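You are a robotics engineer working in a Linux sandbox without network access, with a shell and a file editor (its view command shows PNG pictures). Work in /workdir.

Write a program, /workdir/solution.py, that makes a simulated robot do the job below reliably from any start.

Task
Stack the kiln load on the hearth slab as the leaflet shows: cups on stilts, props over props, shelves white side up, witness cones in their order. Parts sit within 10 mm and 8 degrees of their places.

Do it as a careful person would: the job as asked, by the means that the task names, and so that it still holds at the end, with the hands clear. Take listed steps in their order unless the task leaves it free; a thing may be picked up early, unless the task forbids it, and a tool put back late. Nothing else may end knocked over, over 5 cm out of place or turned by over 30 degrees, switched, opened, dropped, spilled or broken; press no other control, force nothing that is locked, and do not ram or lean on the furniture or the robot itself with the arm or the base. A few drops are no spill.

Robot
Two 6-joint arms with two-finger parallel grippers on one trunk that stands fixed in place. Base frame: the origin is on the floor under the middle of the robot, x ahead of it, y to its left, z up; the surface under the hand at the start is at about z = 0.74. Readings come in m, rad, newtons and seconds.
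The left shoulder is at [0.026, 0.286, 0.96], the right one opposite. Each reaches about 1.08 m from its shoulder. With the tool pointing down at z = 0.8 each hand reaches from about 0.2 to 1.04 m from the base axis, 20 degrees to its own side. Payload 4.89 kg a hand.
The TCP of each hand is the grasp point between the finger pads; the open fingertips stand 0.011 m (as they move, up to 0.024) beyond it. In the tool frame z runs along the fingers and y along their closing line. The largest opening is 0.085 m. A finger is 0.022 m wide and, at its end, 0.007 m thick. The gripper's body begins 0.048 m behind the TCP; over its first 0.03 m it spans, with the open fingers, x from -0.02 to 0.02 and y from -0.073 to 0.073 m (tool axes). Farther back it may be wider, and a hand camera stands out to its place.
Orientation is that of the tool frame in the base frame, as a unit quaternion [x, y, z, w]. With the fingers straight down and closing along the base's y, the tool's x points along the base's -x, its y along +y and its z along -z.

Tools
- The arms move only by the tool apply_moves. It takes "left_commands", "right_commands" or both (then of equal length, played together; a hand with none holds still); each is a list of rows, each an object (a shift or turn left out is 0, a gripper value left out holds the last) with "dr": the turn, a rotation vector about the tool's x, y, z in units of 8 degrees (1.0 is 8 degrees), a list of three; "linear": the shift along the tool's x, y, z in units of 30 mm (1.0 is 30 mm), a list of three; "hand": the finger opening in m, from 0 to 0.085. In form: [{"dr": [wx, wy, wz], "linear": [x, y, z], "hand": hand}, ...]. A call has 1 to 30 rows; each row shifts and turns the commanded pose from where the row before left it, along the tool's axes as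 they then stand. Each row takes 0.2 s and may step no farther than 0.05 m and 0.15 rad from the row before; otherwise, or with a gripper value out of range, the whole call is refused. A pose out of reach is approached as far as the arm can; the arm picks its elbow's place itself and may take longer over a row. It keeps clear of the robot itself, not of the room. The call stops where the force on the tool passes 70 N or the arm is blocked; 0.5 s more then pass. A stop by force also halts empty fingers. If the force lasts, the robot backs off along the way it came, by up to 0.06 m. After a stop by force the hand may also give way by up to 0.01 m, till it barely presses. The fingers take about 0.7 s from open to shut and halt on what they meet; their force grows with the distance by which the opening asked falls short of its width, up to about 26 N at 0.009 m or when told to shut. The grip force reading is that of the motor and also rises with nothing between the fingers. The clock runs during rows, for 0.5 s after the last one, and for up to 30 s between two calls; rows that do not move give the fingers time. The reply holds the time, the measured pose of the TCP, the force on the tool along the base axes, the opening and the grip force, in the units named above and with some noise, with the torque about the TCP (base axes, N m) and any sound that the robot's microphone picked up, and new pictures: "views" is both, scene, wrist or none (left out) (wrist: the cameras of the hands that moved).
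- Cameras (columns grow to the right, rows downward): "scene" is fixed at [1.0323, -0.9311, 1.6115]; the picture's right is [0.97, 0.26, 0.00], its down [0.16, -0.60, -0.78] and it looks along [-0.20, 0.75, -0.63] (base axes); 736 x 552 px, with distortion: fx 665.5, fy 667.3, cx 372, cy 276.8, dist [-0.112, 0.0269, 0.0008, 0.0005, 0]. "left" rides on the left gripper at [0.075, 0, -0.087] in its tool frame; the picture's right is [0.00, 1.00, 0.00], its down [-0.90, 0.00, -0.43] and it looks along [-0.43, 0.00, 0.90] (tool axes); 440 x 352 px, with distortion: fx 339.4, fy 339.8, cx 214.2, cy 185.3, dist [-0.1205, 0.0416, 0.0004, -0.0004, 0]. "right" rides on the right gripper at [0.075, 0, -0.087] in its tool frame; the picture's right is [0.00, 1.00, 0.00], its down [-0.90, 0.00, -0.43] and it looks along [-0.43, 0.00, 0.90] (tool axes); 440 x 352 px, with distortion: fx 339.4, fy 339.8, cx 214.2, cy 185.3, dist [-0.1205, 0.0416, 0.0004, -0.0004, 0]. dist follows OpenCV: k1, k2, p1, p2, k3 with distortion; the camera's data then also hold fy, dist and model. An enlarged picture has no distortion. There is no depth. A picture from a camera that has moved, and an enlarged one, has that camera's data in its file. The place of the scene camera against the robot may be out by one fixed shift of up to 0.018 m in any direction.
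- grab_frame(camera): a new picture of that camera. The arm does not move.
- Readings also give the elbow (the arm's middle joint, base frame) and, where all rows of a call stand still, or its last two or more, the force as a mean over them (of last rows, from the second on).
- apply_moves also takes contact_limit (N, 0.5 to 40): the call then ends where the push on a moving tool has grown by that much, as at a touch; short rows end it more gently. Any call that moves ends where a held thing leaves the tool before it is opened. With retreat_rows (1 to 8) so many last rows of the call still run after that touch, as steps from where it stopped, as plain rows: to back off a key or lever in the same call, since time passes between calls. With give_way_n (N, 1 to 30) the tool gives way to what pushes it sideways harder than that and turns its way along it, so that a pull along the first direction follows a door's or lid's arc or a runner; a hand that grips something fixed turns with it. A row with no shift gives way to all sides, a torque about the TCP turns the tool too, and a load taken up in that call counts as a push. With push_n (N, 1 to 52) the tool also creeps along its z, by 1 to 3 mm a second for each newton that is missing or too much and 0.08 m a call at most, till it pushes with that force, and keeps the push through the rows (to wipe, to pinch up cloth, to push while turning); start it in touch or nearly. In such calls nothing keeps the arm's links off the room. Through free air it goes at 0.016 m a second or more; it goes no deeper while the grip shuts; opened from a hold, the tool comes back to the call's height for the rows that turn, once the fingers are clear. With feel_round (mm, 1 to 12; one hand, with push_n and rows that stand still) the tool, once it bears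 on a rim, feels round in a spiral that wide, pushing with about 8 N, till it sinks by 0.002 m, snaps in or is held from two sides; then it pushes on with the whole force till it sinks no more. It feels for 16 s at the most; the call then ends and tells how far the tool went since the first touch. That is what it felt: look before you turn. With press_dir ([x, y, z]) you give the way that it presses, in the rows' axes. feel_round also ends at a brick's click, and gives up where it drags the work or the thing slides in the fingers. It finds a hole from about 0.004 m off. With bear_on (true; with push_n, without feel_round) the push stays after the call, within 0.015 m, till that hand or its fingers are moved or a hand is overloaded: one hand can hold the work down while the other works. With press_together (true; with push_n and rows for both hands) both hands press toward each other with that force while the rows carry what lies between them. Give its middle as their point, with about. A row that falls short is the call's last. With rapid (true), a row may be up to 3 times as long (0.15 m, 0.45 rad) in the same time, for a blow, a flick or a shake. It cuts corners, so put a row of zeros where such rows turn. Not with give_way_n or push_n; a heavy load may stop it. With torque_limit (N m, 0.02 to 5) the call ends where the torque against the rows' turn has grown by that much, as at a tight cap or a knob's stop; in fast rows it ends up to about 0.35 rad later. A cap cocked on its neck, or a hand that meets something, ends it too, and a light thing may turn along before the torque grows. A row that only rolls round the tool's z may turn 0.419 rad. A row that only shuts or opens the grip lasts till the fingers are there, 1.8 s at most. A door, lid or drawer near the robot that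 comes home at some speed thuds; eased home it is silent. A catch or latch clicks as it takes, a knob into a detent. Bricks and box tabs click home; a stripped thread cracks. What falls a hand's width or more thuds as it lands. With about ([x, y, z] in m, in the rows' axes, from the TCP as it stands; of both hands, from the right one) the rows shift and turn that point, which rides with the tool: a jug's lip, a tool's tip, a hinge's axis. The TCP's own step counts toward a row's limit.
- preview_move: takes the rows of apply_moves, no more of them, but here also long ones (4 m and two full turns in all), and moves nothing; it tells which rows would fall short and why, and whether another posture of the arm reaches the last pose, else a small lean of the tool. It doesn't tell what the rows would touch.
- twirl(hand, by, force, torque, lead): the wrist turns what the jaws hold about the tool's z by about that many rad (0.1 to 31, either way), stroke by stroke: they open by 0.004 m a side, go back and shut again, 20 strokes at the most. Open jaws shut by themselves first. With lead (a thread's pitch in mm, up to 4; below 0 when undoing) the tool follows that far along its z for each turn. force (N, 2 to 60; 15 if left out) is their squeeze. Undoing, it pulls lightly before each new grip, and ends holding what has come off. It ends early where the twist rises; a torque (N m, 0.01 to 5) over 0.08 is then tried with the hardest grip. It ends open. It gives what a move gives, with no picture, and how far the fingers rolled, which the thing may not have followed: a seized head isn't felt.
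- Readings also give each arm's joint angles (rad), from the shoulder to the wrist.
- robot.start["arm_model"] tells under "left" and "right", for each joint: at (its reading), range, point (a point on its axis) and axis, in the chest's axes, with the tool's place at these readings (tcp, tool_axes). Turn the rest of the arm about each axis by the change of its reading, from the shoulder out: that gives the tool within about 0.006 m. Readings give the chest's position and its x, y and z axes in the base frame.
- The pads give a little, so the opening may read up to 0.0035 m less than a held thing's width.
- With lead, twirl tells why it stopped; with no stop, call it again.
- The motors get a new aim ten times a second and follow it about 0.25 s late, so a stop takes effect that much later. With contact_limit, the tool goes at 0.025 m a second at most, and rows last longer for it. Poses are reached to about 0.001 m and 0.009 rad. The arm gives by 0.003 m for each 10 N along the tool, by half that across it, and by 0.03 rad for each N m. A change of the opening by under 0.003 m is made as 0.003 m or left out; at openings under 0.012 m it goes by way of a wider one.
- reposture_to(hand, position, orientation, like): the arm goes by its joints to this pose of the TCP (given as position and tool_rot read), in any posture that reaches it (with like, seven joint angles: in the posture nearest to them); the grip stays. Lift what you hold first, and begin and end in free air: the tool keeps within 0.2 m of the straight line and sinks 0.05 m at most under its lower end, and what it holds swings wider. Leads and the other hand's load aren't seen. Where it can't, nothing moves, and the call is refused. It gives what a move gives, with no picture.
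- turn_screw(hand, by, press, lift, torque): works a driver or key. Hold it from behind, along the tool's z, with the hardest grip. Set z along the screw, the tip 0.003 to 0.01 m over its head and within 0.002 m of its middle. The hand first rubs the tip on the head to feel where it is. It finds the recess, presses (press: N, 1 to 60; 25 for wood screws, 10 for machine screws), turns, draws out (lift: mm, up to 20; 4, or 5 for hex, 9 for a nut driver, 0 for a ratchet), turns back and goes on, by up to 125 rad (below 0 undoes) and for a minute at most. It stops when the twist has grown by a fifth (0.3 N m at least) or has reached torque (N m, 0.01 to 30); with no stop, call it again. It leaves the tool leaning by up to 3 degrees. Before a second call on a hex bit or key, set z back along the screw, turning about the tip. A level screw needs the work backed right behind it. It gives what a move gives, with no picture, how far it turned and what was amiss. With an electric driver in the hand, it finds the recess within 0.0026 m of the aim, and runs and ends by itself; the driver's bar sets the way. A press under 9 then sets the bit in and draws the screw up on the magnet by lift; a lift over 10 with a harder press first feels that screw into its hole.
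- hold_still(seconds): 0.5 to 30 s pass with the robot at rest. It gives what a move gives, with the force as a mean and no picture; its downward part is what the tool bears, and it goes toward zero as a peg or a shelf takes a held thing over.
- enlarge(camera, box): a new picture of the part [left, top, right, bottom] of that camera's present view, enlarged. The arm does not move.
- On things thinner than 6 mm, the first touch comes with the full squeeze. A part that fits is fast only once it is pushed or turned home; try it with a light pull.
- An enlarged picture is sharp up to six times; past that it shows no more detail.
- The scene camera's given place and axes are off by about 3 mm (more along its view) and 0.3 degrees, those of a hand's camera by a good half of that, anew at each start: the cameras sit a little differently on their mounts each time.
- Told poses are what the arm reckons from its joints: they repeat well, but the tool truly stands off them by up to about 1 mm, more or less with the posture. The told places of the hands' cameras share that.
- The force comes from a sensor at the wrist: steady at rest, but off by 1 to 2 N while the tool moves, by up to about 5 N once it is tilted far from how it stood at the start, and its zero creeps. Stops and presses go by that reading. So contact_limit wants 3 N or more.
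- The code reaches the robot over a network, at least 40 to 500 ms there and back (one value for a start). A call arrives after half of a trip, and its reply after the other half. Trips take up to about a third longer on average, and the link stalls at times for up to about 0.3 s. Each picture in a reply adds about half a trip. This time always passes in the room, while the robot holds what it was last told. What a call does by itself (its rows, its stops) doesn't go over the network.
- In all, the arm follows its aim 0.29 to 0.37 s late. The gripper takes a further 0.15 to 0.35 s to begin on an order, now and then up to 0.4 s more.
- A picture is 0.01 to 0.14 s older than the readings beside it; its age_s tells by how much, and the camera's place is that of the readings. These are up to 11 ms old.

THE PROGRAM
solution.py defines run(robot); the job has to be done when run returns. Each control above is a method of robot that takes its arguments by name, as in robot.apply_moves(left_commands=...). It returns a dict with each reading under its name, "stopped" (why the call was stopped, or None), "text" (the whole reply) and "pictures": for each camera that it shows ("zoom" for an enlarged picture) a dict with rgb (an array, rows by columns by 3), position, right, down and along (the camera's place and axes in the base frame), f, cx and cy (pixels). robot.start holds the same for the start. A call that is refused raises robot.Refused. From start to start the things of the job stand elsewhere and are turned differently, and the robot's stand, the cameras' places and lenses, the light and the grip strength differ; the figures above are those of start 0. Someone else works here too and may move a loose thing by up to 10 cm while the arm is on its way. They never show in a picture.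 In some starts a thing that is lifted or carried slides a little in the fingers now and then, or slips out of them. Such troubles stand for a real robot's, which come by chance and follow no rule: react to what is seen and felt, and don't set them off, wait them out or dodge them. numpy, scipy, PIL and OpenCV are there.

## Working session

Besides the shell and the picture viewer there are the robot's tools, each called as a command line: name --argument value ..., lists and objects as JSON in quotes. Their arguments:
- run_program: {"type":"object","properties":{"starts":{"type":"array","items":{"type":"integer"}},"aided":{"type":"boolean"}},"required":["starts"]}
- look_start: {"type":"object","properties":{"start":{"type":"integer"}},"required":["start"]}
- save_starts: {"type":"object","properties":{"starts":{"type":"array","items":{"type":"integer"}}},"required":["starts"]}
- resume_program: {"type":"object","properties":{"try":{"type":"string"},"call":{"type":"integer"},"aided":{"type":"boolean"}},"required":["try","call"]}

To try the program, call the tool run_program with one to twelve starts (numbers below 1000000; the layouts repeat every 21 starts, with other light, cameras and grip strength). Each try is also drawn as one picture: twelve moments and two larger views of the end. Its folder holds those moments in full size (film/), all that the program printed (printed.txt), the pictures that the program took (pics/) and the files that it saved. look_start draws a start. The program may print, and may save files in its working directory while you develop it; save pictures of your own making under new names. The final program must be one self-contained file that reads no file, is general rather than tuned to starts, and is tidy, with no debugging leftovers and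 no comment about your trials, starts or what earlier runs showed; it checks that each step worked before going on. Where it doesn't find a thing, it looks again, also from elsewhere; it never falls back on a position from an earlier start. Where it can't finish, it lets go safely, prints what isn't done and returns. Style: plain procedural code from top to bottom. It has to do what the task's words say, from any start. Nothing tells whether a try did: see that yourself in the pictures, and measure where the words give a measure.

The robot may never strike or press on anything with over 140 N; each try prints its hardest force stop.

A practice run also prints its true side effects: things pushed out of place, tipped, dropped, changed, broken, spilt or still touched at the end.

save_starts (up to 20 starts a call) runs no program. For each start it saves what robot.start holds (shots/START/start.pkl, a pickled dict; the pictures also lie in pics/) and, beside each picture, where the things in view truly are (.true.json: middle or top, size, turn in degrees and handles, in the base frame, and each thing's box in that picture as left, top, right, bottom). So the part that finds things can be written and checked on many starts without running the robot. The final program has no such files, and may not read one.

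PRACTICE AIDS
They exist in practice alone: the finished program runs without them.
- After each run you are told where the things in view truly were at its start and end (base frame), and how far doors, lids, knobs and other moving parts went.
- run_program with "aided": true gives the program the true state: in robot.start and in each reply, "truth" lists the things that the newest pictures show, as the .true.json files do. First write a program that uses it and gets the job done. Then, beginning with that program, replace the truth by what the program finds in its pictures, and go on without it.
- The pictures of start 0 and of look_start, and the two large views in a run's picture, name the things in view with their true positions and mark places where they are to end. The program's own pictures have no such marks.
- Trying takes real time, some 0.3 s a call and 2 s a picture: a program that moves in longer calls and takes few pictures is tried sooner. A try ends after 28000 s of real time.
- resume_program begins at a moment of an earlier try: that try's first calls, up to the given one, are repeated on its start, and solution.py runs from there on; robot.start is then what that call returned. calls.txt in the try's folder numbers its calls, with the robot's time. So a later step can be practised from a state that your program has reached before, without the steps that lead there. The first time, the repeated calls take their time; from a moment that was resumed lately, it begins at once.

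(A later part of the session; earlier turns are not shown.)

```bash
cd /workdir && cat src/d_find.py src/e_plan.py
```

```text
# ---------------------------------------------------------------- finding the things

RESTING = np.array([0.01, 0.01, 0.0, 0.0, 0.0, 0.3])
IN_RACK = np.array([0.005, 0.02, 0.001, 0.002, 0.02, 0.03])
SHELVES = ('first shelf', 'second shelf')


def turned_by_pins(p, R, pictures):
    """A stilt's axes, turned so that its pins lie on the dark spots."""
    turns = R @ about(2, np.radians(np.arange(-60, 60, 2)))
    near = np.concatenate([PINS + offset for offset in ring(0.0008, 0, 4)])
    light = sum(sampled(picture['tones'], project(picture, carried(p, turns, near)))[..., 0].mean(1) * picture['f']
                for picture in pictures)
    return turns[light.argmin()]


def settled(name, p, R, pictures, bodies, play, every_turn=False, contrast=0.7):
    """The fit of a resting thing near that pose: its place, its axes, how sure it is and how much of it shows."""
    form, colour = form_of(name), KINDS[name][1]
    turns = {'slab': (0, 90, 180, 270), 'holder': (0, 180), 'cone': (0, 20, 40, 60, -40, -20)}.get(kind(name), (0,))
    slack = RESTING * [1, 1, 1, 1, 1, form['folds'] > 0 and kind(name) != 'stilt']
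    fits = [fit(form, colour, p, R @ about(2, np.radians(turn)), pictures, slack, bodies, play)
            for turn in (turns if every_turn else turns[:1])]
    p, R, quality, visible = max(fits, key=lambda found: found[2])
    if kind(name) == 'stilt':
        R = turned_by_pins(p, R, pictures)
    if colour:
        quality *= np.clip(support(form, colour, p[None], R[None], pictures, bodies)[0] / contrast, 0, 1)
    return p, R, quality, visible


def sightings(name, pictures, bodies, play=0.004, **how):
    """Places where a thing like this one shows, the surest first."""
    found = []
    for p, R, _ in search(form_of(name), KINDS[name][1], pictures, bodies, **how):
        p, R, quality, _ = settled(name, p, R, pictures, bodies, play, every_turn=True)
        found.append((quality, p, R))
    return sorted(found, key=lambda sighting: -sighting[0])


def white_side_out(p, R, pictures, bodies):
    """A shelf's pose, turned over if need be so that its z leaves the white face."""
    patch = np.array([[x, y, 0] for x in (-0.06, -0.03, 0, 0.03, 0.06) for y in (-0.06, -0.03, 0, 0.03, 0.06)])
    over = (p + R[:, 2] * form_of(SHELVES[0])['height'], R @ about(0, np.pi))
    vote = 0.0
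    for picture in pictures:
        for sign, (origin, axes) in ((1, (p, R)), (-1, over)):
            points = carried(origin, axes, patch)
            pixels = project(picture, points)
            facing = np.maximum(unit(points - picture['eye']) @ axes[:, 2] - 0.08, 0)
            shown = sampled(picture['free'], pixels) * ~hidden(picture['eye'], points, bodies)
            vote += sign * np.sum(facing * shown * np.sign(sampled(picture['hsv'], pixels)[:, 1] - 0.33))
    return (p, R) if vote >= 0 else over


def fit_shelves(places, pictures, play):
    """Fits the shelves that stand in the rack, and puts the rack under them. Gives the worse fit's quality."""
    R, qualities = places['rack'][1], []
    for name in SHELVES:
        *places[name], quality, _ = fit(SHAPES['shelf'], None, *places[name], pictures, IN_RACK,
                                        thing_bodies([name], places), play, R)
        qualities.append(quality)
    middle = np.mean([body_of(name, *places[name])['centre'] for name in SHELVES], axis=0)
    places['rack'] = (np.r_[middle[:2], TABLE], R)
    return min(qualities)


def find_shelves(pictures):
    places = state['places']
    for p, R, _ in search(SHAPES['rack'], 'tan', pictures, thing_bodies(), most=3):
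        if R[:, 0] @ (places['slab'][0] - p) > 0:
            R = R @ about(2, np.pi)
        trial = dict(places, rack=(p, R))
        trial.update({name: (p + R @ (slot - [0.0045, 0, 0]), R @ ON_EDGE) for name, slot in zip(SHELVES, RACK_SLOTS)})
        fit_shelves(trial, pictures, 0.014)
        if fit_shelves(trial, pictures, 0.005) > 0.5:
            places['rack'] = trial['rack']
            for name in SHELVES:
                places[name] = white_side_out(*trial[name], pictures, thing_bodies([name], trial))
            return


def find_fixtures(pictures):
    """Looks in the pictures for the slab, the leaflet and the rack with the shelves, as far as they are not known."""
    places = state['places']
    large = {'slab': {'most': 2, 'play': 0.006},
             'leaflet': {'most': 2, 'play': 0.015, 'lean': LEAFLET_LEAN, 'turns': (-1.4, -0.2)}}
    for _ in range(3):
        for name in [name for name in large if name not in places]:
            for score, p, R in sightings(name, pictures, thing_bodies(), **large[name])[:1]:
                if score > 0.4:
                    places[name] = settled(name, p, R, pictures, thing_bodies(), 0.005)[:2]
        if 'rack' not in places and 'slab' in places:
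            find_shelves(pictures)


def refit_fixtures(pictures):
    places = state['places']
    places['leaflet'] = settled('leaflet', *places['leaflet'], pictures, thing_bodies(['leaflet']), 0.005)[:2]
    fit_shelves(places, pictures, 0.005)


def find_parts(pictures):
    """Looks in the pictures for each small part whose place is not known."""
    places = state['places']
    lost = [name for name in LOAD if name not in places and name not in SHELVES]
    found = [(*sighting, look) for look, name in {KINDS[name]: name for name in lost}.items()
             for sighting in sightings(name, pictures, thing_bodies(), most=3 + 2 * list(KINDS.values()).count(look))]
    for score, p, R, look in sorted(found, key=lambda sighting: -sighting[0]):
        name = next((name for name in lost if KINDS[name] == look and name not in places), None)
        middle = p + R[:, 2] * SHAPES[look[0]]['height'] / 2
        if name and score > 0.5 and all(distance(body, middle) > 0.004 for body in thing_bodies()):
            places[name] = (p, R)


def map_table(pictures):
    """Finds the table's left end, and puts low boxes round whatever else lies on it."""
    step = 0.003
    grid = np.stack(np.meshgrid(np.arange(0.06, 1.07, step), np.arange(0.13, 0.9, step), [TABLE]), -1)[:, :, 0]
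    points, bodies = grid @ BENCH.T, thing_bodies()
    views, bare = np.zeros(grid.shape[:2]), np.zeros(grid.shape[:2])
    for picture in pictures:
        pixels = project(picture, points)
        shown = (sampled(picture['free'], pixels) > 0) & ~hidden(picture['eye'], points + 0.004 * UP, bodies)
        views += shown
        bare += shown * sampled(colour_map(picture, 'grey'), pixels)
    share = bare.sum(0) / (views.sum(0) + 1e-9)
    k = np.argmax(share > 0.5)
    state['table end'] = grid[0, k, 0] - step * (share[k] - 0.5) / (share[k] - share[k - 1])
    taken = (views > 0) & (bare < 0.25 * views) & (grid[..., 0] > state['table end'] + 0.006)
    for body in bodies:
        taken &= distance(body, points) > 0.008
    taken = cv2.morphologyEx(taken.astype(np.uint8), cv2.MORPH_OPEN, np.ones((3, 3), np.uint8))
    state['clutter'] = []
    for outline in cv2.findContours(taken, cv2.RETR_EXTERNAL, cv2.CHAIN_APPROX_SIMPLE)[0]:
        middle, size, angle = cv2.minAreaRect(outline)
        if size[0] * size[1] * step ** 2 > 0.00015:
            centre = BENCH @ np.r_[grid[0, 0, :2] + step * np.array(middle), TABLE + 0.009]
            half = np.r_[step * (np.array(size) + 1) / 2, 0.009]
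            state['clutter'].append(solid(centre, BENCH @ about(2, np.radians(angle)), half, margin=0.02))


def calibrate(hand, pictures):
    """Finds how a hand's camera sits on its mount, from pictures of the slab that it took from all sides."""
    p, R = state['places']['slab']
    stiffness = 1 / np.array([0.01, 0.01, 0.05] + [0.002] * 3 + [0.003] * 3) ** 2
    for blur in 0.006 * NARROWING:
        H, g = np.diag(stiffness), -stiffness * np.r_[0, 0, 0, state['mount'][hand]]
        p[2] = TABLE
        for picture in pictures:
            points, push, found, weight = edge_errors(SHAPES['slab'], 'cream', p, R, picture,
                                                      thing_bodies(['slab']), blur)[:4]
            tool = picture['tool'][1]
            J = np.c_[push[:, :2], np.cross(points - p, push)[:, 2],
                      -push @ tool, -np.cross(points - picture['eye'], push) @ tool]
            H, g = H + J.T @ (J * weight[:, None]), g + J.T @ (found * weight)
        step = np.linalg.solve(H, g)
        p, R = p + np.r_[step[:2], 0], about(2, step[2]) @ R
        state['mount'][hand] += step[3:]
        for picture in pictures:
            remount(picture)
    return p, R


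# ---------------------------------------------------------------- planning

# The leaflet's steps in their order: each part's place on the slab (the slab's frame, from its underside).
LOAD = {
    'first stilt': (*STILT_SPOTS[0], 0.03), 'second stilt': (*STILT_SPOTS[1], 0.03),
    'blue cup': (*STILT_SPOTS[0], 0.043), 'green cup': (*STILT_SPOTS[1], 0.043),
    'first tall prop': (*PROP_SPOTS[0], 0.03), 'second tall prop': (*PROP_SPOTS[1], 0.03),
    'third tall prop': (*PROP_SPOTS[2], 0.03),
    'first shelf': (0, 0, 0.095), 'holder': (0, -0.0115, 0.104),
    'yellow cone': (-0.027, -0.0115, 0.107), 'pink cone': (0, -0.0115, 0.107), 'purple cone': (0.027, -0.0115, 0.107),
    'first short prop': (*PROP_SPOTS[0], 0.104), 'second short prop': (*PROP_SPOTS[1], 0.104),
    'third short prop': (*PROP_SPOTS[2], 0.104),
    'second shelf': (0, 0, 0.154), 'dish': (0, -0.01, 0.163),
}
# Parts that go by where another part truly stands.
SEATS = {'blue cup': 'first stilt', 'green cup': 'second stilt',
         'yellow cone': 'holder', 'pink cone': 'holder', 'purple cone': 'holder'}
# How each kind is held: its width, the heights of the fingers' lowest corner and of their contact,
# how far the grip is told to shut past the width, and the degrees between the turns that suit it.
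GRIPS = {
    'stilt': (0.034, 0.0025, 0.006, 0.009, 10), 'cup': (0.0494, 0.014, 0.031, 0.006, 10),
    'tall prop': (0.026, 0.028, 0.046, 0.01, 10), 'short prop': (0.026, 0.015, 0.033, 0.01, 10),
    'holder': (0.027, 0.003, 0.007, 0.01, 180), 'cone': (0.0145, 0.005, 0.008, 0.0105, 10),
    'dish': (0.0584, 0.005, 0.019, 0.007, 10), 'shelf': (0.009, 0, 0, 0.009, 90),
}
LEEWAY = {'stilt': 0.004, 'cup': 0.004, 'cone': 0.004, 'holder': 0.0075}
SPARE = 0.014
AWKWARD = 4.0
TUCKED = np.array([0.3, -0.9, 2.0, 1.1, 1.57, 0.3])


def goal_of(name, places):
    seat = SEATS.get(name)
    if seat and in_place(seat, places):
        return joined(*places[seat], np.subtract(LOAD[name], LOAD[seat]), np.eye(3))
    return joined(*places['slab'], LOAD[name], np.eye(3))


def in_place(name, places):
    if name not in places:
        return False
    p, R = joined(*inverted(*goal_of(name, places)), *places[name])
    folds = form_of(name)['folds']
    twist = wrap(heading(R[:, 0]), 2 * np.pi / folds) if folds else 0.0
    return np.linalg.norm(p) < LEEWAY.get(kind(name), 0.006) and R[2, 2] > 0.997 and abs(twist) < np.radians(6)


def to_do():
    return [name for name in LOAD if not in_place(name, state['places'])]


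def open_width(name):
    return GRIPS[kind(name)][0] + SPARE


def joined(p, R, q, S):
    """The pose (q, S), given in the frame (p, R), in the base frame."""
    return p + np.einsum('...ij,...j->...i', R, q), R @ S


def inverted(p, R):
    return -R.T @ p, R.T


def grasps(name):
    """Tool poses in a thing's frame and what they cost, by kind of grasp and by turn round the thing."""
    width, low, contact, _, step = GRIPS[kind(name)]
    turns = about(2, np.radians(np.arange(0, 360, step)))
    found = []
    if kind(name) == 'shelf':
        for aside, skew, depth, side in product(np.arange(-4, 5) * 0.012, np.radians(np.arange(-60, 61, 10)),
                                                (0.012, 0.005, -0.002), (-1, 1)):
            R = pointing(np.pi / 2 + skew, np.pi / 2) @ about(2, side * np.pi / 2)
            found.append(([aside, -0.08, width / 2] + min(depth, 0.04 - 0.02 * np.tan(abs(skew))) * R[:, 2], R,
                          (aside / 0.03) ** 2 + skew ** 2 + 50 * (0.012 - depth)))
    else:
        for tilt in np.radians([0, 12, -12, 24, -24, 35, -35, 45, -45, 55, -55, -65, -75, -82]):
            R, height = pointing(0.0, tilt), low + 0.011 * np.sin(abs(tilt))
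            past = np.clip((contact - height) * np.tan(abs(tilt)), min(0.008, 0.013 * abs(tilt)), 0.014)
            for depth, risk in [(past, 0.0), (0.003, 1.0)][:1 + (abs(tilt) > 0.7)]:
                found.append(([np.sign(tilt) * depth, 0, height] - fingertip(width) * R[:, 2], R, 0.8 * tilt ** 2 + risk))
    p, R, cost = (np.array(column) for column in zip(*found))
    p, R = joined(0, turns, p[:, None], R[:, None])
    cost = cost[:, None] + np.zeros(len(turns))
    if kind(name) == 'cone':
        reach = turns[..., 1] @ ring(CONE_FOOT, 0, 3).T
        p += (reach.max(1) + reach.min(1))[:, None] / 2 * turns[..., 1]
        cost += 300 * (np.ptp(reach, axis=1) - 1.5 * CONE_FOOT)
    return p, R, cost


def held_balls(name, p, R):
    """Small balls all through a thing that has this pose in the tool frame."""
    body = body_of(name, np.zeros(3), np.eye(3))
    points = np.array(list(product(*(np.linspace(-h, h, int(h / 0.01) + 2) for h in body['half']))))
    if body['round']:
        points[:, :2] /= np.maximum(1, np.hypot(*points[:, :2].T) / body['half'][0])[:, None]
    return np.c_[carried(p, R, points + body['centre']), np.full(len(points), 0.001)]


def strain(q):
    """What it costs to pass through joint angles near those at which the arm moves badly."""
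    near = np.stack([0.6 - q[..., 2], 0.55 - np.abs(q[..., 4]), np.abs(q[..., 5]) - 2.6, np.abs(q[..., 4]) - 2.5])
    return 6 * (np.maximum(near, 0) ** 2).max(-1).sum(0)


def surroundings(hand, name, places):
    """The bodies round a thing that a hand is to move, and which of them are loose parts on the table."""
    bodies = room() + other_arm(hand, TUCKED) + state['clutter'] + thing_bodies([name], places)
    return bodies, np.array([body.get('name') in LOAD and body['centre'][2] < TABLE + 0.034 for body in bodies])


def stances(hand, name, place, grasp, bodies, loose, clearance):
    """For grasps of a thing at a place: the tool's poses, whether its wrist is flipped, what it costs to come along
    the fingers and to leave upward, and which of the bodies are in the way. Only loose things may be."""
    in_socket = kind(name) == 'cone' and place[0][2] > TABLE + 0.05
    flipped = kind(name) == 'shelf' and place[1][2, 2] > 0.7
    p, R = joined(*place, *grasp)
    shifts = [0.004 * UP, 0.004 * UP - 0.03 * R[..., 2], -0.07 * R[..., 2], 0.025 * UP, 0.05 * UP]
    q, ok = inverse(hand, np.stack([p + in_socket * 0.006 * UP + shift for shift in shifts], -2),
                    R[..., None, :, :], flipped)
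    ok = ok.all(-1)
    least = np.zeros(ok.shape + (len(bodies),))
    if ok.any():
        least[ok] = gaps(*arm_balls(hand, q[ok], gripper_balls(open_width(name))), bodies, 0.02).min(-2)
    cost = strain(q) + 2 * ((1 - np.maximum(least, clearance) / 0.02) ** 2).sum(-1)
    cost += in_socket * 6 * (0.15 - R[..., 2, 0]) ** 2
    if kind(name) == 'shelf':
        cost += (np.sum(np.cross(p + 0.008 * R[..., 2] - place[0], UP) * R[..., 1], -1) / 0.02) ** 2
    blocked = least < clearance
    cost = np.where(ok & ~(blocked & ~loose).any(-1), cost + 3 * blocked.sum(-1), np.inf)
    return p, R, flipped, cost, blocked


def best_plan(name, goal, places, hand_there=None):
    """The cheapest way to take a thing from its place to the goal, by either hand or by one that is already there.

    A plan names the loose things that would have to be moved out of its way.
    """
    p, R, cost = grasps(name)
    turns = p.shape[1]
    period = max(1, turns // (form_of(name)['folds'] or turns))
    alike = (np.arange(turns)[:, None] - np.arange(turns)) % period == 0
    best, clearance = {'cost': np.inf, 'blockers': []}, 0.003 if hand_there else 0.005
    for hand in [hand_there] if hand_there else HANDS:
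        extra = 0.8 * (hand == 'left')
        if best['cost'] < extra:
            continue
        bodies, loose = surroundings(hand, name, places)
        loose &= not hand_there
        tool, axes, flipped, taking, hits = stances(hand, name, places[name], (p, R), bodies, loose, clearance)
        leaving, more_hits = stances(hand, name, goal, (p, R), bodies, loose, clearance)[3:]
        if hand_there:
            taking += 0.5 * np.linalg.norm(axes - pose(hand)[1], axis=(-1, -2))
        total = np.where(alike, extra + (cost + taking)[:, :, None] + leaving[:, None], np.inf)
        k, i, j = np.unravel_index(total.argmin(), total.shape)
        if total[k, i, j] < best['cost']:
            best = {'cost': total[k, i, j], 'name': name, 'goal': goal, 'hand': hand, 'grasp': (p[k, i], R[k, i]),
                    'stance': (tool[k, i], axes[k, i], flipped), 'back': -axes[k, i, :, 2], 'width': open_width(name),
                    'blockers': [bodies[n]['name'] for n in np.flatnonzero(hits[k, i] | more_hits[k, j])]}
    return best


def cramped_plan(name, earlier=None):
    """A plan to draw a round thing out of a cramped corner, found by trial or by improving on an earlier one.

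    The trials vary the fingers' heading and tilt, how high and how far in their tips are, the heading of the way in,
    and how far off the middle the thing stands till the fingers shut.
    """
    width, lowest = GRIPS[kind(name)][:2]
    low = np.array([0.0, -1.4, lowest + 0.011, 0.002, -0.35])
    high = np.array([1.6, 1.4, max(form_of(name)['height'] - 0.013, low[2]), 0.012, 0.35])
    best = {'cost': np.inf, 'blockers': []}
    for hand, flipped, aside in [earlier['how']] if earlier else product(HANDS, (False, True), (0.0, 0.008)):
        bodies, loose = surroundings(hand, name, state['places'])
        spread = width + 0.01 + 2 * aside
        x = earlier['trial'][None] if earlier else chance.uniform(low, high, (1200, 5))
        for scatter in (0.1, 0.07, 0.05, 0.03, 0.02, 0.01, 0.005, 0.0)[4 * bool(earlier):]:
            R = pointing(x[:, 0] + np.pi * (x[:, 1] < 0), x[:, 1])
            ahead, left = np.moveaxis(about(2, x[:, 0]), -1, 0)[:2]
            p = state['places'][name][0] + x[:, 2:3] * UP + x[:, 3:4] * ahead - fingertip(width) * R[..., 2]
            back = -pointing(x[:, 0] + x[:, 4], np.abs(x[:, 1]))[..., 2]
            way = [d * back for d in (0, 0.015, 0.04, 0.07, 0.11)] + [d * back + 0.006 * UP for d in (0, 0.027, 0.055)]
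            q, ok = inverse(hand, np.stack(way, 1) + (p + aside * left)[:, None], R[:, None], flipped)
            ok = ok.all(1)
            if not ok.any():
                break
            least = np.zeros((len(x), len(bodies)))
            least[ok] = gaps(*arm_balls(hand, q[ok], gripper_balls(spread)), bodies, 0.02).min(1)
            nearness = np.where(least > 0, np.exp(-np.abs(least) / 0.005), 1 - least / 0.005)
            cost = np.where(ok, strain(q) + 4 * np.where(loose, np.minimum(nearness, 0.3), nearness)[:, 1:].sum(1)
                            + nearness[:, 0] + 60 * (0.012 - x[:, 3] + aside) + 0.7 * flipped, np.inf)
            order = np.argsort(cost)[:8]
            k = order[0]
            if cost[k] < best['cost'] and least[k, ~loose].min() > -0.001:
                best = {'cost': cost[k], 'name': name, 'goal': None, 'hand': hand, 'back': back[k], 'width': spread,
                        'grasp': joined(*inverted(*state['places'][name]), p[k], R[k]),
                        'stance': (p[k] + aside * left[k], R[k], flipped), 'how': (hand, flipped, aside), 'trial': x[k],
                        'blockers': [bodies[n]['name'] for n in np.flatnonzero(loose & (least[k] < 0.006))],
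                        'gaps': {str(bodies[n].get('name', n)): round(float(1000 * least[k, n]), 1) for n in np.flatnonzero(least[k] < 0.015)}}
            x = np.repeat(x[order], 120 // len(order), 0)
            x = np.clip(x + chance.normal(0, scatter, x.shape) * (high - low) * (np.arange(len(x)) > 0)[:, None], low, high)
    return best


def free_spots(away_from):
    """Spots on the table with room round them, clear of the shelves' way to the slab and of that point."""
    spots = np.array(list(product(np.arange(0.26, 0.9, 0.02), np.arange(0.18, 0.56, 0.02), [TABLE]))) @ BENCH.T
    room_round = np.min([distance(body, spots + 0.008 * UP) for body in state['clutter'] + thing_bodies()], 0)
    far = np.linalg.norm((spots - away_from)[:, :2], axis=1)
    cost = (far - 40 * np.minimum(room_round, 0.09)
            + 10 * np.maximum(0.42 - np.linalg.norm(spots - state['places']['slab'][0], axis=1), 0))
    cost[(far < 0.06) | (room_round < 0.05)] = np.inf
    while np.isfinite(cost.min()):
        spot = spots[cost.argmin()]
        cost[np.linalg.norm(spots - spot, axis=1) < 0.07] = np.inf
        yield spot


def plan_aside(name):
    """A plan that takes a thing to a place on the table from which it can go on well, with the cost of both."""
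    places, best = state['places'], {'cost': np.inf, 'blockers': []}
    turns = np.radians({0: [0], 3: [0, 40, 80]}.get(form_of(name)['folds'], [0, 90, 180, 270]))
    for rank, spot in enumerate(islice(free_spots(places[name][0]), 10)):
        for place in ((spot, about(2, turn)) for turn in turns):
            plan = best_plan(name, place, places)
            if plan['cost'] < best['cost']:
                later = places_at_turn(name) | {name: place}
                plan['cost'] += best_plan(name, goal_of(name, later), later)['cost'] + 0.3 * rank
                best = min(best, plan, key=lambda option: option['cost'])
        if best['cost'] < AWKWARD + rank or rank == 2 and best['cost'] == np.inf:
            break
    if best['cost'] > AWKWARD + 1 and form_of(name)['folds'] == 0:
        return min(best, cramped_plan(name), key=lambda option: option['cost'])
    return best


def places_at_turn(name):
    """Where things will be when it is this part's turn."""
    later = dict(state['places'])
    for earlier in list(LOAD)[:list(LOAD).index(name)]:
        if not in_place(earlier, later):
            later[earlier] = goal_of(earlier, later)
    return later


def next_plan(name):
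    """The next move toward this step: the part to its place, or first that part or another to a handier one.

    Before a shelf goes on, parts that would be awkward to take beside it are moved too.
    """
    plan = None
    for part in to_do()[::-1] if name == SHELVES[0] else [name]:
        if part == name or part not in SHELVES:
            later = places_at_turn(part)
            plan = best_plan(part, goal_of(part, later), later)
            aside = plan_aside(part) if part not in SHELVES and plan['cost'] > AWKWARD else plan
            if aside['cost'] + 2 < plan['cost']:
                plan = aside
                break
    for _ in range(3):
        if plan['blockers']:
            plan = plan_aside(plan['blockers'][0])
    if plan['blockers'] or not np.isfinite(plan['cost']):
        raise RuntimeError('no hand can get at the ' + name)
    return plan
```

```bash
cd /workdir && cat src/f_look.py src/g_do.py src/z_dev.py
```

```text
# ---------------------------------------------------------------- getting about

# The arm's joints on either side of the wrist's stretched-out posture, with the fingers level and inward.
CROSSING = {'right': np.array([0.0, 0.45, 1.5, 1.95 - np.pi / 2, 0.3, np.pi / 2]),
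            'left': np.array([0.35, 0.45, 1.5, 1.95 - np.pi / 2, 0.3, np.pi / 2])}


def checked(reply):
    if reply['stopped']:
        raise RuntimeError('a move was stopped: %s' % reply['stopped'])
    return reply


def hand_balls(hand, width=0.0):
    """Balls that cover a hand, opened at least this wide, and what it holds."""
    balls = gripper_balls(max(width, opening(hand)))
    return np.concatenate([balls, held_balls(*state['held'][hand])]) if hand in state['held'] else balls


def cross(hand):
    """Passes the stretched-out posture of the wrist, which rows cannot."""
    q = CROSSING[hand] * [1, 1, 1, 1, np.sign(joints(hand)[4]), np.sign(joints(hand)[5])]
    travel(hand, q)
    q[4] = -q[4]
    p, R = forward(hand, q)[:2]
    checked(noted(state['robot'].reposture_to(hand=hand, position=list(p), like=list(np.insert(q, 2, 0)),
                                              orientation=list(Rotation.from_matrix(R).as_quat()))))


def travel(hand, q, width=None, **options):
    """Takes an arm to these joint angles by a free way, and sets its opening to the width."""
    if q[4] * joints(hand)[4] < 0:
        cross(hand)
    way = find_way(hand, joints(hand), q, hand_balls(hand, width or 0.0), obstacles(hand))
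    if way is None:
        raise RuntimeError('the %s arm has no free way' % hand)
    return checked(follow(hand, way, 0.7 if hand in state['held'] else 1.0, width, **options))


def shift_to(hand, p, R=None, step=0.01, **options):
    return checked(straight(hand, p, R, step, **options))


def backed_off(hand, stance, direction, least, width=0.0):
    """Joint angles at least that far from a stance, and as far as it takes to be well clear of everything."""
    p, R, flipped = stance
    q, ok = inverse(hand, p + np.arange(least, 0.115, 0.01)[:, None] * direction, R, flipped)
    q = q[:max(1, np.argmin(np.r_[ok, False]))]
    return q[np.argmax(np.minimum(arm_gap(hand, q, hand_balls(hand, width), obstacles(hand)), 0.018))]


def back_off(hand, direction, least, **options):
    q = backed_off(hand, (*pose(hand), joints(hand)[4] < 0), direction, least)
    return shift_to(hand, forward(hand, q)[0], **options)


def park(hand):
    if np.abs(joints(hand) - TUCKED).max() > 0.05:
        travel(hand, TUCKED)


# ---------------------------------------------------------------- looking

# What the first pictures look at (bench frame), from how far, how steeply, and toward which heading.
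SURVEY = [((0.85, 0.42, 0.74), 0.48, 65, 30), ((0.89, 0.66, 0.83), 0.42, 50, 45), ((0.8, 0.66, 0.83), 0.42, 60, 15),
          ((0.55, 0.78, 0.87), 0.58, 42, 45), ((0.56, 0.66, 0.74), 0.42, 70, 45), ((0.29, 0.69, 0.74), 0.45, 65, 60),
          ((0.3, 0.45, 0.74), 0.48, 70, 45), ((0.55, 0.4, 0.74), 0.48, 70, 45)]
# Where small and large things may stand while their places are not known.
LOW_ZONE = solid(BENCH @ [0.6, 0.53, 0.76], BENCH, [0.48, 0.41, 0.06])
HIGH_ZONES = [solid(BENCH @ [0.62, 0.82, 0.88], BENCH, [0.3, 0.12, 0.16]),
              solid(BENCH @ [0.85, 0.62, 0.82], BENCH, [0.15, 0.2, 0.1])]


def picture_of(hand):
    """The view of a hand's camera, from the last reply if that has one."""
    if hand not in state['reply'].get('pictures', {}):
        state['reply'] = dict(state['reply'], pictures=state['robot'].grab_frame(camera=hand)['pictures'])
    return prepared(state['reply']['pictures'][hand], hand)


def enlarged(hand, points):
    """A new, enlarged picture of the part of a hand's view that shows these points."""
    lens = state['lens'][hand]
    pixels = project(lens, carried(*lens['tool'], carried(*inverted(*pose(hand)), points))) - BORDER
    half = FRAME / 2 * np.clip(((1.1 * np.ptp(pixels, axis=0) + 24) / FRAME).max(), 0.17, 0.99)
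    middle = np.clip((pixels.min(0) + pixels.max(0)) / 2, half, FRAME - half)
    reply = state['robot'].enlarge(camera=hand, box=[int(v) for v in np.r_[middle - half, middle + half]])
    return prepared(reply['pictures']['zoom'], hand)


def viewpoints(hand, target, away, slope, bearing, but=()):
    """Joint angles from which the hand's camera sees the target, about that steeply and toward that heading."""
    yaw, tilt = (a.ravel() for a in np.meshgrid(np.radians(np.arange(0, 360, 15)), np.radians(np.arange(-50, 41, 5))))
    R = pointing(yaw, tilt)
    sight = R @ about(1, 0.08 - CAMERA_LEAN) @ UP
    q, ok = inverse(hand, target - away * sight - R @ CAMERA_PLACE, R)
    ok &= (q[:, 2] > 0.35) & ~hidden(target, target - away * sight, thing_bodies(but))
    wanted = about(2, np.radians(bearing)) @ about(1, np.radians(90 + slope)) @ UP
    cost = 3 * np.linalg.norm(sight - wanted, axis=1) + 0.5 * np.abs(wrap(yaw - np.radians(bearing)))
    bodies = obstacles(hand)
    for k in np.argsort(cost):
        if ok[k] and arm_gap(hand, q[k], gripper_balls(WIDEST), bodies) > 0.03:
            yield q[k]


def view(hand, target, away, slope, bearing, but=KINDS):
    """Takes the hand's camera to where it sees the target. Gives a list of that one picture, or an empty one."""
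    if joints(hand)[4] < 0:
        cross(hand)
    for q in islice(viewpoints(hand, target, away, slope, bearing, but), 6):
        if find_way(hand, joints(hand), q, gripper_balls(WIDEST), obstacles(hand)):
            travel(hand, q, WIDEST, views='wrist')
            return [picture_of(hand)]
    return []


def survey(attempt):
    """Pictures from all over the table, from other places at each attempt."""
    side = (0, 1, -1)[attempt % 3]
    park('left')
    return [picture for target, away, slope, bearing in SURVEY
            for picture in view('right', BENCH @ np.add(target, [0.05 * side, 0.04 * side, 0]), away, slope, bearing + 25 * side)]


def unseen():
    return [name for name in KINDS if name not in state['places'] and name not in held_names()]


def held_names():
    return [name for name, *_ in state['held'].values()]


def get_to_know():
    """Finds the things on the table and how the cameras sit. Till then the arms keep high above it."""
    state['unknown'], pictures, close = [LOW_ZONE] + HIGH_ZONES, [], []
    for attempt in range(3):
        pictures += survey(attempt)
        find_fixtures(pictures)
        if all(name in state['places'] for name in ('slab', 'leaflet', 'rack')):
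            break
    else:
        raise RuntimeError('the slab, the leaflet or the rack was not found')
    state['unknown'] = [LOW_ZONE]
    for hand in HANDS[::-1]:
        park(other(hand))
        middle = state['places']['slab'][0] + 0.03 * UP
        close = [picture for bearing in (20, 110, 200, -70) for picture in view(hand, middle, 0.3, 65, bearing)]
        state['places']['slab'] = calibrate(hand, close)
    for picture in pictures:
        remount(picture)
    refit_fixtures(pictures)
    pictures += close
    for attempt in (1, 2, 3):
        find_parts(pictures)
        if not unseen() or attempt == 3:
            break
        pictures += survey(attempt)
    map_table(pictures)
    state['unknown'] = []


def look_for():
    """Looks for the parts whose places are not known: round where they were last, then all over the table."""
    state['unknown'], pictures = [LOW_ZONE], []
    park('left')
    for attempt in range(4):
        if attempt < 2:
            pictures += [picture for bearing in ((15, 75), (-45, 135))[attempt]
                         for picture in view('right', state['last seen'], 0.36, 70 - 5 * attempt, bearing)]
        else:
            pictures = pictures[:4] + survey(attempt + 1)
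        find_parts(pictures)
        print('   looked', attempt, unseen())  #D
        if not unseen():
            break
    state['unknown'] = []


# ---------------------------------------------------------------- measuring from close by

IN_HAND = np.array([0.006, 0.0003, 0.006, 0.003, 0.15, 0.003])
SHELF_IN_HAND = np.array([0.01, 0.002, 0.01, 0.05, 0.15, 0.05])
SHELF_AT_REST = np.array([0.004, 0.004, 0.002, 0.02, 0.02, 0.04])
ON_RIM = np.array([0.004, 0.004, 0.0, 0.05, 0.05, 0.05])


def forget(name, why):
    state['last seen'] = state['places'].pop(name)[0]
    raise RuntimeError('the %s %s' % (name, why))


def note_place(name, p, R):
    """Notes where a thing stands, and that what is seated in it has gone along."""
    places = state['places']
    for part in [part for part, seat in SEATS.items() if seat == name and in_place(part, places)]:
        places[part] = joined(p, R, *joined(*inverted(*places[name]), *places[part]))
    places[name] = (p, R)


def look_closely(hand, name):
    """Measures where a thing in front of the hand's camera stands. Tells whether it is there."""
    picture, bodies = picture_of(hand), thing_bodies([name])
    p, R = state['places'][name]
    if name in SHELVES:
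        p, R, quality, _ = fit(form_of(name), None, p, R, [picture], SHELF_AT_REST, bodies, 0.004)
    else:
        p, R, quality, _ = settled(name, p, R, [picture], bodies, 0.004, contrast=0.25)
        if kind(name) in ('cone', 'stilt', 'holder') and quality > 0.3:
            zoom = enlarged(hand, carried(p, R, form_of(name)['rough']))
            p, R, quality, _ = settled(name, p, R, [zoom], bodies, 0.001, every_turn=True, contrast=0.25)
    print('  look %.2f' % quality, (p - state['places'][name][0]) * 1000, np.degrees(turn_vector(R @ state['places'][name][1].T)))  #D
    if quality > 0.4:
        note_place(name, p, R)
    return quality > 0.4


def look_at_held(hand):
    """Measures whether the thing has slid in the fingers."""
    name, *grip = state['held'][hand]
    tool = pose(hand)
    p, R = joined(*tool, *grip)
    if name in SHELVES:
        pictures, slack = view(other(hand), p, 0.36, 55, -10, ()), SHELF_IN_HAND
    else:
        picture = picture_of(hand)
        pictures, slack = [dict(picture, free=picture['inside'])], IN_HAND
    at, axes, quality, _ = fit(form_of(name), KINDS[name][1], p, R, pictures, slack, (), 0.005, tool[1])
    across = np.cross(at - p, unit(p - pictures[0]['eye'])) if pictures else 0.0
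    slid = np.linalg.norm(across) > 0.002 or np.linalg.norm(turn_vector(axes @ R.T)) > 0.05
    print('  held %.2f' % quality, slid, (at - p) @ tool[1] * 1000, np.degrees(turn_vector(axes @ R.T)) @ tool[1], 'open %.1f' % (1000 * opening(hand)))  #D
    if quality > 0.4 and (slid or name in SHELVES):
        state['held'][hand] = (name, *joined(*inverted(*tool), at, axes))


# ---------------------------------------------------------------- taking

def set_grip(hand, width):
    return send(hand, [{'hand': float(np.clip(width, 0, WIDEST))}] + [{}] * 4)


def grips(hand, name):
    """Whether the fingers stand as they do round this thing."""
    width, _, _, squeeze, _ = GRIPS[kind(name)]
    return width - squeeze + 0.0015 < opening(hand) < width + 0.003


def approach(plan):
    """Goes to where the hand sees the thing from close by, and gives the plan for where it truly stands."""
    name, hand = plan['name'], plan['hand']
    park(other(hand))
    for _ in range(3):
        travel(hand, backed_off(hand, plan['stance'], plan['back'], 0.07, plan['width']), plan['width'], views='wrist')
        if not look_closely(hand, name):
            forget(name, 'is not where it was')
        earlier = plan
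        plan = cramped_plan(name, plan) if 'trial' in plan else best_plan(name, plan['goal'], state['places'], hand)
        if plan['blockers'] or plan['cost'] == np.inf:
            raise RuntimeError('the way to the %s is not free' % name)
        if max(np.abs(a - b).max() / limit for a, b, limit in zip(plan['stance'], earlier['stance'], (0.012, 0.15))) < 1:
            break
    else:
        travel(hand, backed_off(hand, plan['stance'], plan['back'], 0.07, plan['width']), plan['width'])
    return plan


def take(plan):
    name, hand, (p, R, _) = plan['name'], plan['hand'], plan['stance']
    width, _, _, squeeze, _ = GRIPS[kind(name)]
    shift_to(hand, p + 0.055 * plan['back'], R)
    shift_to(hand, p, R, 0.005, contact_limit=8)
    missed_by = (p - pose(hand)[0]) @ R * [1, 0, 1]
    set_grip(hand, width - squeeze)
    print('  grip %.1f %.1f' % (1000 * opening(hand), reading(hand, 'grip_force')), (pose(hand)[0] - p) @ R * 1000)  #D
    if not grips(hand, name):
        set_grip(hand, plan['width'])
        raise RuntimeError('the fingers missed the ' + name)
    at, axes = inverted(*plan['grasp'])
    state['held'][hand] = (name, at + missed_by, axes)
    del state['places'][name]
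    if 'trial' in plan:
        shift_to(hand, p + 0.006 * UP, R, 0.003)
        shift_to(hand, p + 0.006 * UP + 0.055 * plan['back'], R, 0.005)
        back_off(hand, plan['back'], 0.04)
    else:
        back_off(hand, UP, 0.02)


# ---------------------------------------------------------------- setting down

# A cone's way into its socket: its lean toward one corner (degrees), that corner's shift outward, and its depth.
WAY_IN = np.array([[16, -0.0035, -0.003], [16, -0.0035, 0.0013], [16, -0.0025, 0.002], [16, 0.0011, 0.0022],
                   [6, 0.0011, 0.0025], [0, 0.0007, 0.003], [0, 0.0007, 0.007]])


def stance_for(hand, goal):
    """The best pose of the tool that puts the held thing at the goal, or None where there is no room for any."""
    name, *grip = state['held'][hand]
    folds = form_of(name)['folds'] or 36
    grasp = joined(0, about(2, 2 * np.pi * np.arange(folds) / folds), *inverted(*grip))
    p, R, flipped, cost, blocked = stances(hand, name, goal, grasp, *surroundings(hand, name, state['places']), 0.001)
    cost = np.where(blocked.any(-1), np.inf, cost + 0.4 * np.linalg.norm(R - pose(hand)[1], axis=(1, 2)))
    return (p[cost.argmin()], R[cost.argmin()], flipped) if cost.min() < np.inf else None


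def resting_place(hand):
    """A free place on the table for the held thing."""
    for spot, turn in product(islice(free_spots(pose(hand)[0]), 12), (0.0, np.pi / 2, np.pi, -np.pi / 2)):
        if stance_for(hand, (spot, about(2, turn))):
            return spot, about(2, turn)
    raise RuntimeError('there is no room to put the %s down' % state['held'][hand][0])


def downward(hand, millimetres):
    return [{'linear': list(pose(hand)[1].T @ -UP / 30)}] * millimetres


def touch_down(hand, p, R):
    """Lowers the tool through that pose till the held thing touches. Gives how far above the pose that was."""
    shift_to(hand, p + 0.02 * UP, R)
    if not straight(hand, p + 0.004 * UP, R, 0.004, contact_limit=6)['stopped']:
        send(hand, downward(hand, 10), contact_limit=3)
    still_holding(hand)
    return pose(hand)[0][2] - p[2]


def still_holding(hand):
    if not grips(hand, state['held'][hand][0]):
        raise RuntimeError('the %s has left the fingers' % state['held'][hand][0])


def sight_on_rim(hand):
    """Measures the holder and the held cone, which rests on it, in one picture. Gives the tool's pose that has
    the cone's foot in the mouth of its socket."""
    name, *grip = state['held'][hand]
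    tool, top = pose(hand), form_of('holder')['height']
    p, R = joined(*tool, *grip)
    holder = state['places']['holder']
    zoom = enlarged(hand, np.concatenate([carried(p, R, form_of(name)['rough']), carried(*holder, oblong(0.043, 0.0135, top))]))
    others = [body_of(name, p, R)] + thing_bodies(['holder'])
    *holder, sure, _ = fit(form_of('holder'), 'terracotta', *holder, [zoom], RESTING + [0, 0, 0.0005, 0, 0, 0], others, 0.002)
    p[2] = holder[0][2] + top
    p, R, quality, _ = fit(form_of(name), KINDS[name][1], p, R, [dict(zoom, free=zoom['inside'])], ON_RIM, (), 0.002)
    socket = joined(*holder, np.r_[np.subtract(LOAD[name], LOAD['holder'])[:2], top], np.eye(3))
    turns = socket[1] @ about(2, np.radians([0, 120, 240]))
    turn = turns[np.einsum('nij,ij->n', turns, R).argmax()] @ R.T
    print('   rim %.2f %.2f' % (sure, quality), 'holder', (holder[0] - state['places']['holder'][0]) * 1000, 'cone', (p - joined(*tool, *grip)[0]) * 1000, 'to go', (socket[0] - p) * 1000, np.degrees(turn_vector(turn)))  #D
    if min(sure, quality) < 0.3:
        raise RuntimeError('the %s does not show over its socket' % name)
    note_place('holder', np.r_[holder[0][:2], state['places']['holder'][0][2]], holder[1])
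    state['held'][hand] = (name, *joined(*inverted(*tool), p, R))
    return socket[0] + turn @ (tool[0] - p), turn @ tool[1]


def lead_in(hand, p, R):
    """From the tool's pose at the socket's mouth: leans the cone, dips one corner in, draws that into the socket's
    corner, rights the cone and lowers it till the fingers are just over the holder. Tells whether it went freely."""
    foot, axes = joined(p, R, *state['held'][hand][1:])
    deepest = np.clip(carried(p, R, np.concatenate(finger_ends(opening(hand))))[:, 2].min() - foot[2] - 0.001, 0.003, 0.007)
    ways = []
    for corner in carried(foot, axes, ring(CONE_FOOT, 0, 3)):
        out = unit(corner - foot)
        turns = turn_matrix(np.radians(WAY_IN[:, :1]) * np.cross(UP, out))
        points = corner + WAY_IN[:, 1:2] * out - np.minimum(WAY_IN[:, 2:], deepest) * UP + turns @ (p - corner)
        q, ok = inverse(hand, points[3], turns[3] @ R)
        ways.append((ok * arm_gap(hand, q, gripper_balls(opening(hand)), obstacles(hand)), list(zip(points, turns @ R))))
    way = max(ways, key=lambda option: option[0])[1]
    print('   ways', np.array([w[0] for w in ways]) * 1000, 'deepest %.1f' % (1000 * deepest))  #D
    lifted = (pose(hand)[0] + 0.004 * UP, pose(hand)[1])
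    checked(send(hand, rows_between(*pose(hand), *lifted, 0.002) + rows_between(*lifted, *way[0], 0.002, 0.05)))
    print('   start', (pose(hand)[0] - way[0][0]) * 1000)  #D
    rows = [row for a, b in zip([pose(hand)] + way[1:], way[1:]) for row in rows_between(*a, *b, 0.0015, 0.035)]
    stopped = send(hand, rows, contact_limit=4)['stopped']
    print('   end', len(rows), (pose(hand)[0] - way[-1][0]) * 1000, reading(hand, 'force'))  #D
    return not stopped


def insert(hand, p, R):
    """Sets a cone on the rim beside its socket, measures it there, and leads it in."""
    p = p + SOCKET_DEPTH * UP
    for _ in range(3):
        high = touch_down(hand, p + 0.0035 * unit(R[:, 0] * [1, 1, 0]), R)
        print('   level %.1f' % (1000 * high))  #D
        if not -0.0045 < high < 0.008:
            raise RuntimeError('the cone did not meet the holder')
        p, R = sight_on_rim(hand)
        if lead_in(hand, p, R):
            return still_holding(hand)
        shift_to(hand, pose(hand)[0] + 0.015 * UP, step=0.004)
    raise RuntimeError('the cone does not go into its socket')


def let_go(hand, level):
    """Opens the fingers round a thing that rests at that level, and draws them back."""
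    name, *grip = state['held'].pop(hand)
    p, R = joined(*pose(hand), *grip)
    state['places'][name] = (np.r_[p[:2], level], about(2, heading(R[:, 0])))
    set_grip(hand, open_width(name))
    back_off(hand, -pose(hand)[1][:, 2], 0.06, views='wrist')


def set_down(hand, goal):
    name = state['held'][hand][0]
    for look in (True, False):
        stance = stance_for(hand, goal)
        if stance is None:
            raise RuntimeError('the hand has no room to set the %s down' % name)
        if look:
            travel(hand, backed_off(hand, stance, UP, 0.025), views=None if name in SHELVES else 'wrist')
            look_at_held(hand)
        elif np.abs(stance[1] - pose(hand)[1]).max() > 0.2:
            travel(hand, backed_off(hand, stance, UP, 0.025))
    if kind(name) == 'cone' and goal[0][2] > TABLE:
        insert(hand, *stance[:2])
    else:
        high = touch_down(hand, *stance[:2])
        print('  down %.1f' % (high * 1000), (pose(hand)[0] - stance[0])[:2] * 1000, reading(hand, 'force'))  #D
        if not -0.005 < high < 0.008:
            raise RuntimeError('the %s did not come to rest where it should' % name)
    let_go(hand, goal[0][2])
    if kind(name) == 'cone' and goal[0][2] > TABLE:
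        look_closely(hand, 'holder')
    if not look_closely(other(hand) if name in SHELVES else hand, name):
        forget(name, 'does not stand where it was set down')
    print('  off', (state['places'][name][0] - goal[0]) @ goal[1] * 1000, np.degrees(heading((goal[1].T @ state['places'][name][1])[:, 0])).round(1))  #D


# ---------------------------------------------------------------- the job

def get_clear():
    """After a trouble: notes what has left the fingers, and takes both hands off whatever is near them."""
    state['unknown'] = []
    for hand in HANDS:
        if hand in state['held'] and not grips(hand, state['held'][hand][0]):
            state['last seen'] = np.r_[pose(hand)[0][:2], TABLE]
            del state['held'][hand]
        if arm_gap(hand, joints(hand), hand_balls(hand), obstacles(hand)) < 0.015:
            back_off(hand, UP if hand in state['held'] else -pose(hand)[1][:, 2], 0.02)


def advance(name, setbacks):
    """One move toward the step that sets this part in its place."""
    for hand in list(state['held']):
        goal = goal_of(name, state['places'])
        direct = state['held'][hand][0] == name and (setbacks < 3 or name in SHELVES) and stance_for(hand, goal)
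        return set_down(hand, goal if direct else resting_place(hand))
    if unseen():
        look_for()
    if unseen():
        raise RuntimeError('the %s was not found' % unseen()[0])
    if name == to_do()[0]:
        plan = next_plan(name)
        print(plan['name'], plan['hand'], '%.1f' % plan['cost'], 'tilt %.0f' % np.degrees(np.arccos(-plan['stance'][1][2, 2] * 0.99999)), 'aside' if not plan['goal'] or plan['goal'][0][2] < 0.75 else '', plan.get('gaps', ''))  #D
        plan = approach(plan)
        take(plan)
        set_down(plan['hand'], plan['goal'] or resting_place(plan['hand']))


def attempt(action, *arguments):
    """Runs an action, and tells whether it went through."""
    try:
        action(*arguments)
        return True
    except (RuntimeError, state['robot'].Refused) as trouble:
        print('Trouble:', trouble)
        return False


def run(robot):
    state.update({'robot': robot, 'places': {}, 'held': {}, 'clutter': [], 'unknown': [], 'grey': {}, 'lens': {},
                  'mount': {hand: np.zeros(6) for hand in HANDS}, 'table end': 0.2, 'last seen': BENCH @ [0.6, 0.5, TABLE]})
    noted(robot.start)
    if attempt(get_to_know):
        stack()


def stack():
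    setbacks, moves = dict.fromkeys(LOAD, 0), 0
    while to_do() and moves < 70 and max(setbacks.values()) < 6:
        name, moves = to_do()[0], moves + 1
        if not attempt(advance, name, setbacks[name]):
            setbacks[name] += 1
            attempt(get_clear)
    for hand in HANDS:
        attempt(park, hand)
    print('Not done: ' + ', '.join(to_do()) if to_do() else 'The load is stacked.')


import pickle, time, copy, traceback, zlib, base64
RESUME = None
np.set_printoptions(precision=1, suppress=True, linewidth=200)
LOG = []


class Proxy:
    def __init__(self, robot):
        self.robot, self.start, self.Refused = robot, robot.start, robot.Refused
        if not LOG:
            self.log(robot.start, 'start')

    def log(self, reply, name):
        LOG.append({k: (v if k != 'pictures' else sorted(v)) for k, v in reply.items() if k not in ('arm_model',)})
        LOG[-1]['call'] = name
        LOG[-1]['state'] = copy.deepcopy({k: v for k, v in state.items() if k not in ('robot', 'reply')})
        odd = [l for l in reply.get('text', '').split('\n') if 'leant' in l or 'sound' in l.lower() or 'heard' in l.lower()]
        if odd or reply.get('stopped') and 'as much as was asked' not in reply['stopped']:
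            print('   !! call', len(LOG) - 1, reply.get('stopped'), odd)

    def __getattr__(self, name):
        def call(**k):
            reply = getattr(self.robot, name)(**k)
            self.log(reply, name)
            return reply
        return call


_run, _print = run, print


DBG = []


def print(*a):
    DBG.append(' '.join(['[%d]' % (len(LOG) - 1)] + [str(x) for x in a]))


def run(robot):
    try:
        if robot.start['t'] > 1 and RESUME:
            state.update(pickle.loads(zlib.decompress(base64.b64decode(RESUME))), robot=Proxy(robot))
            noted(robot.start)
            stack()
        else:
            _run(Proxy(robot))
    except Exception:
        print('CRASH', traceback.format_exc())
    finally:
        try:
            Proxy(robot).grab_frame(camera='scene')
        except Exception:
            pass
        pickle.dump(LOG, open('log.pkl', 'wb'))
        print('cpu', round(time.process_time(), 1))
        open('dbg.txt', 'w').write('\n'.join(DBG) + '\n')
        _print('\n'.join([l[:110] for l in DBG if 'Trouble' in l][:4] + [DBG[-2][-200:]]))
```

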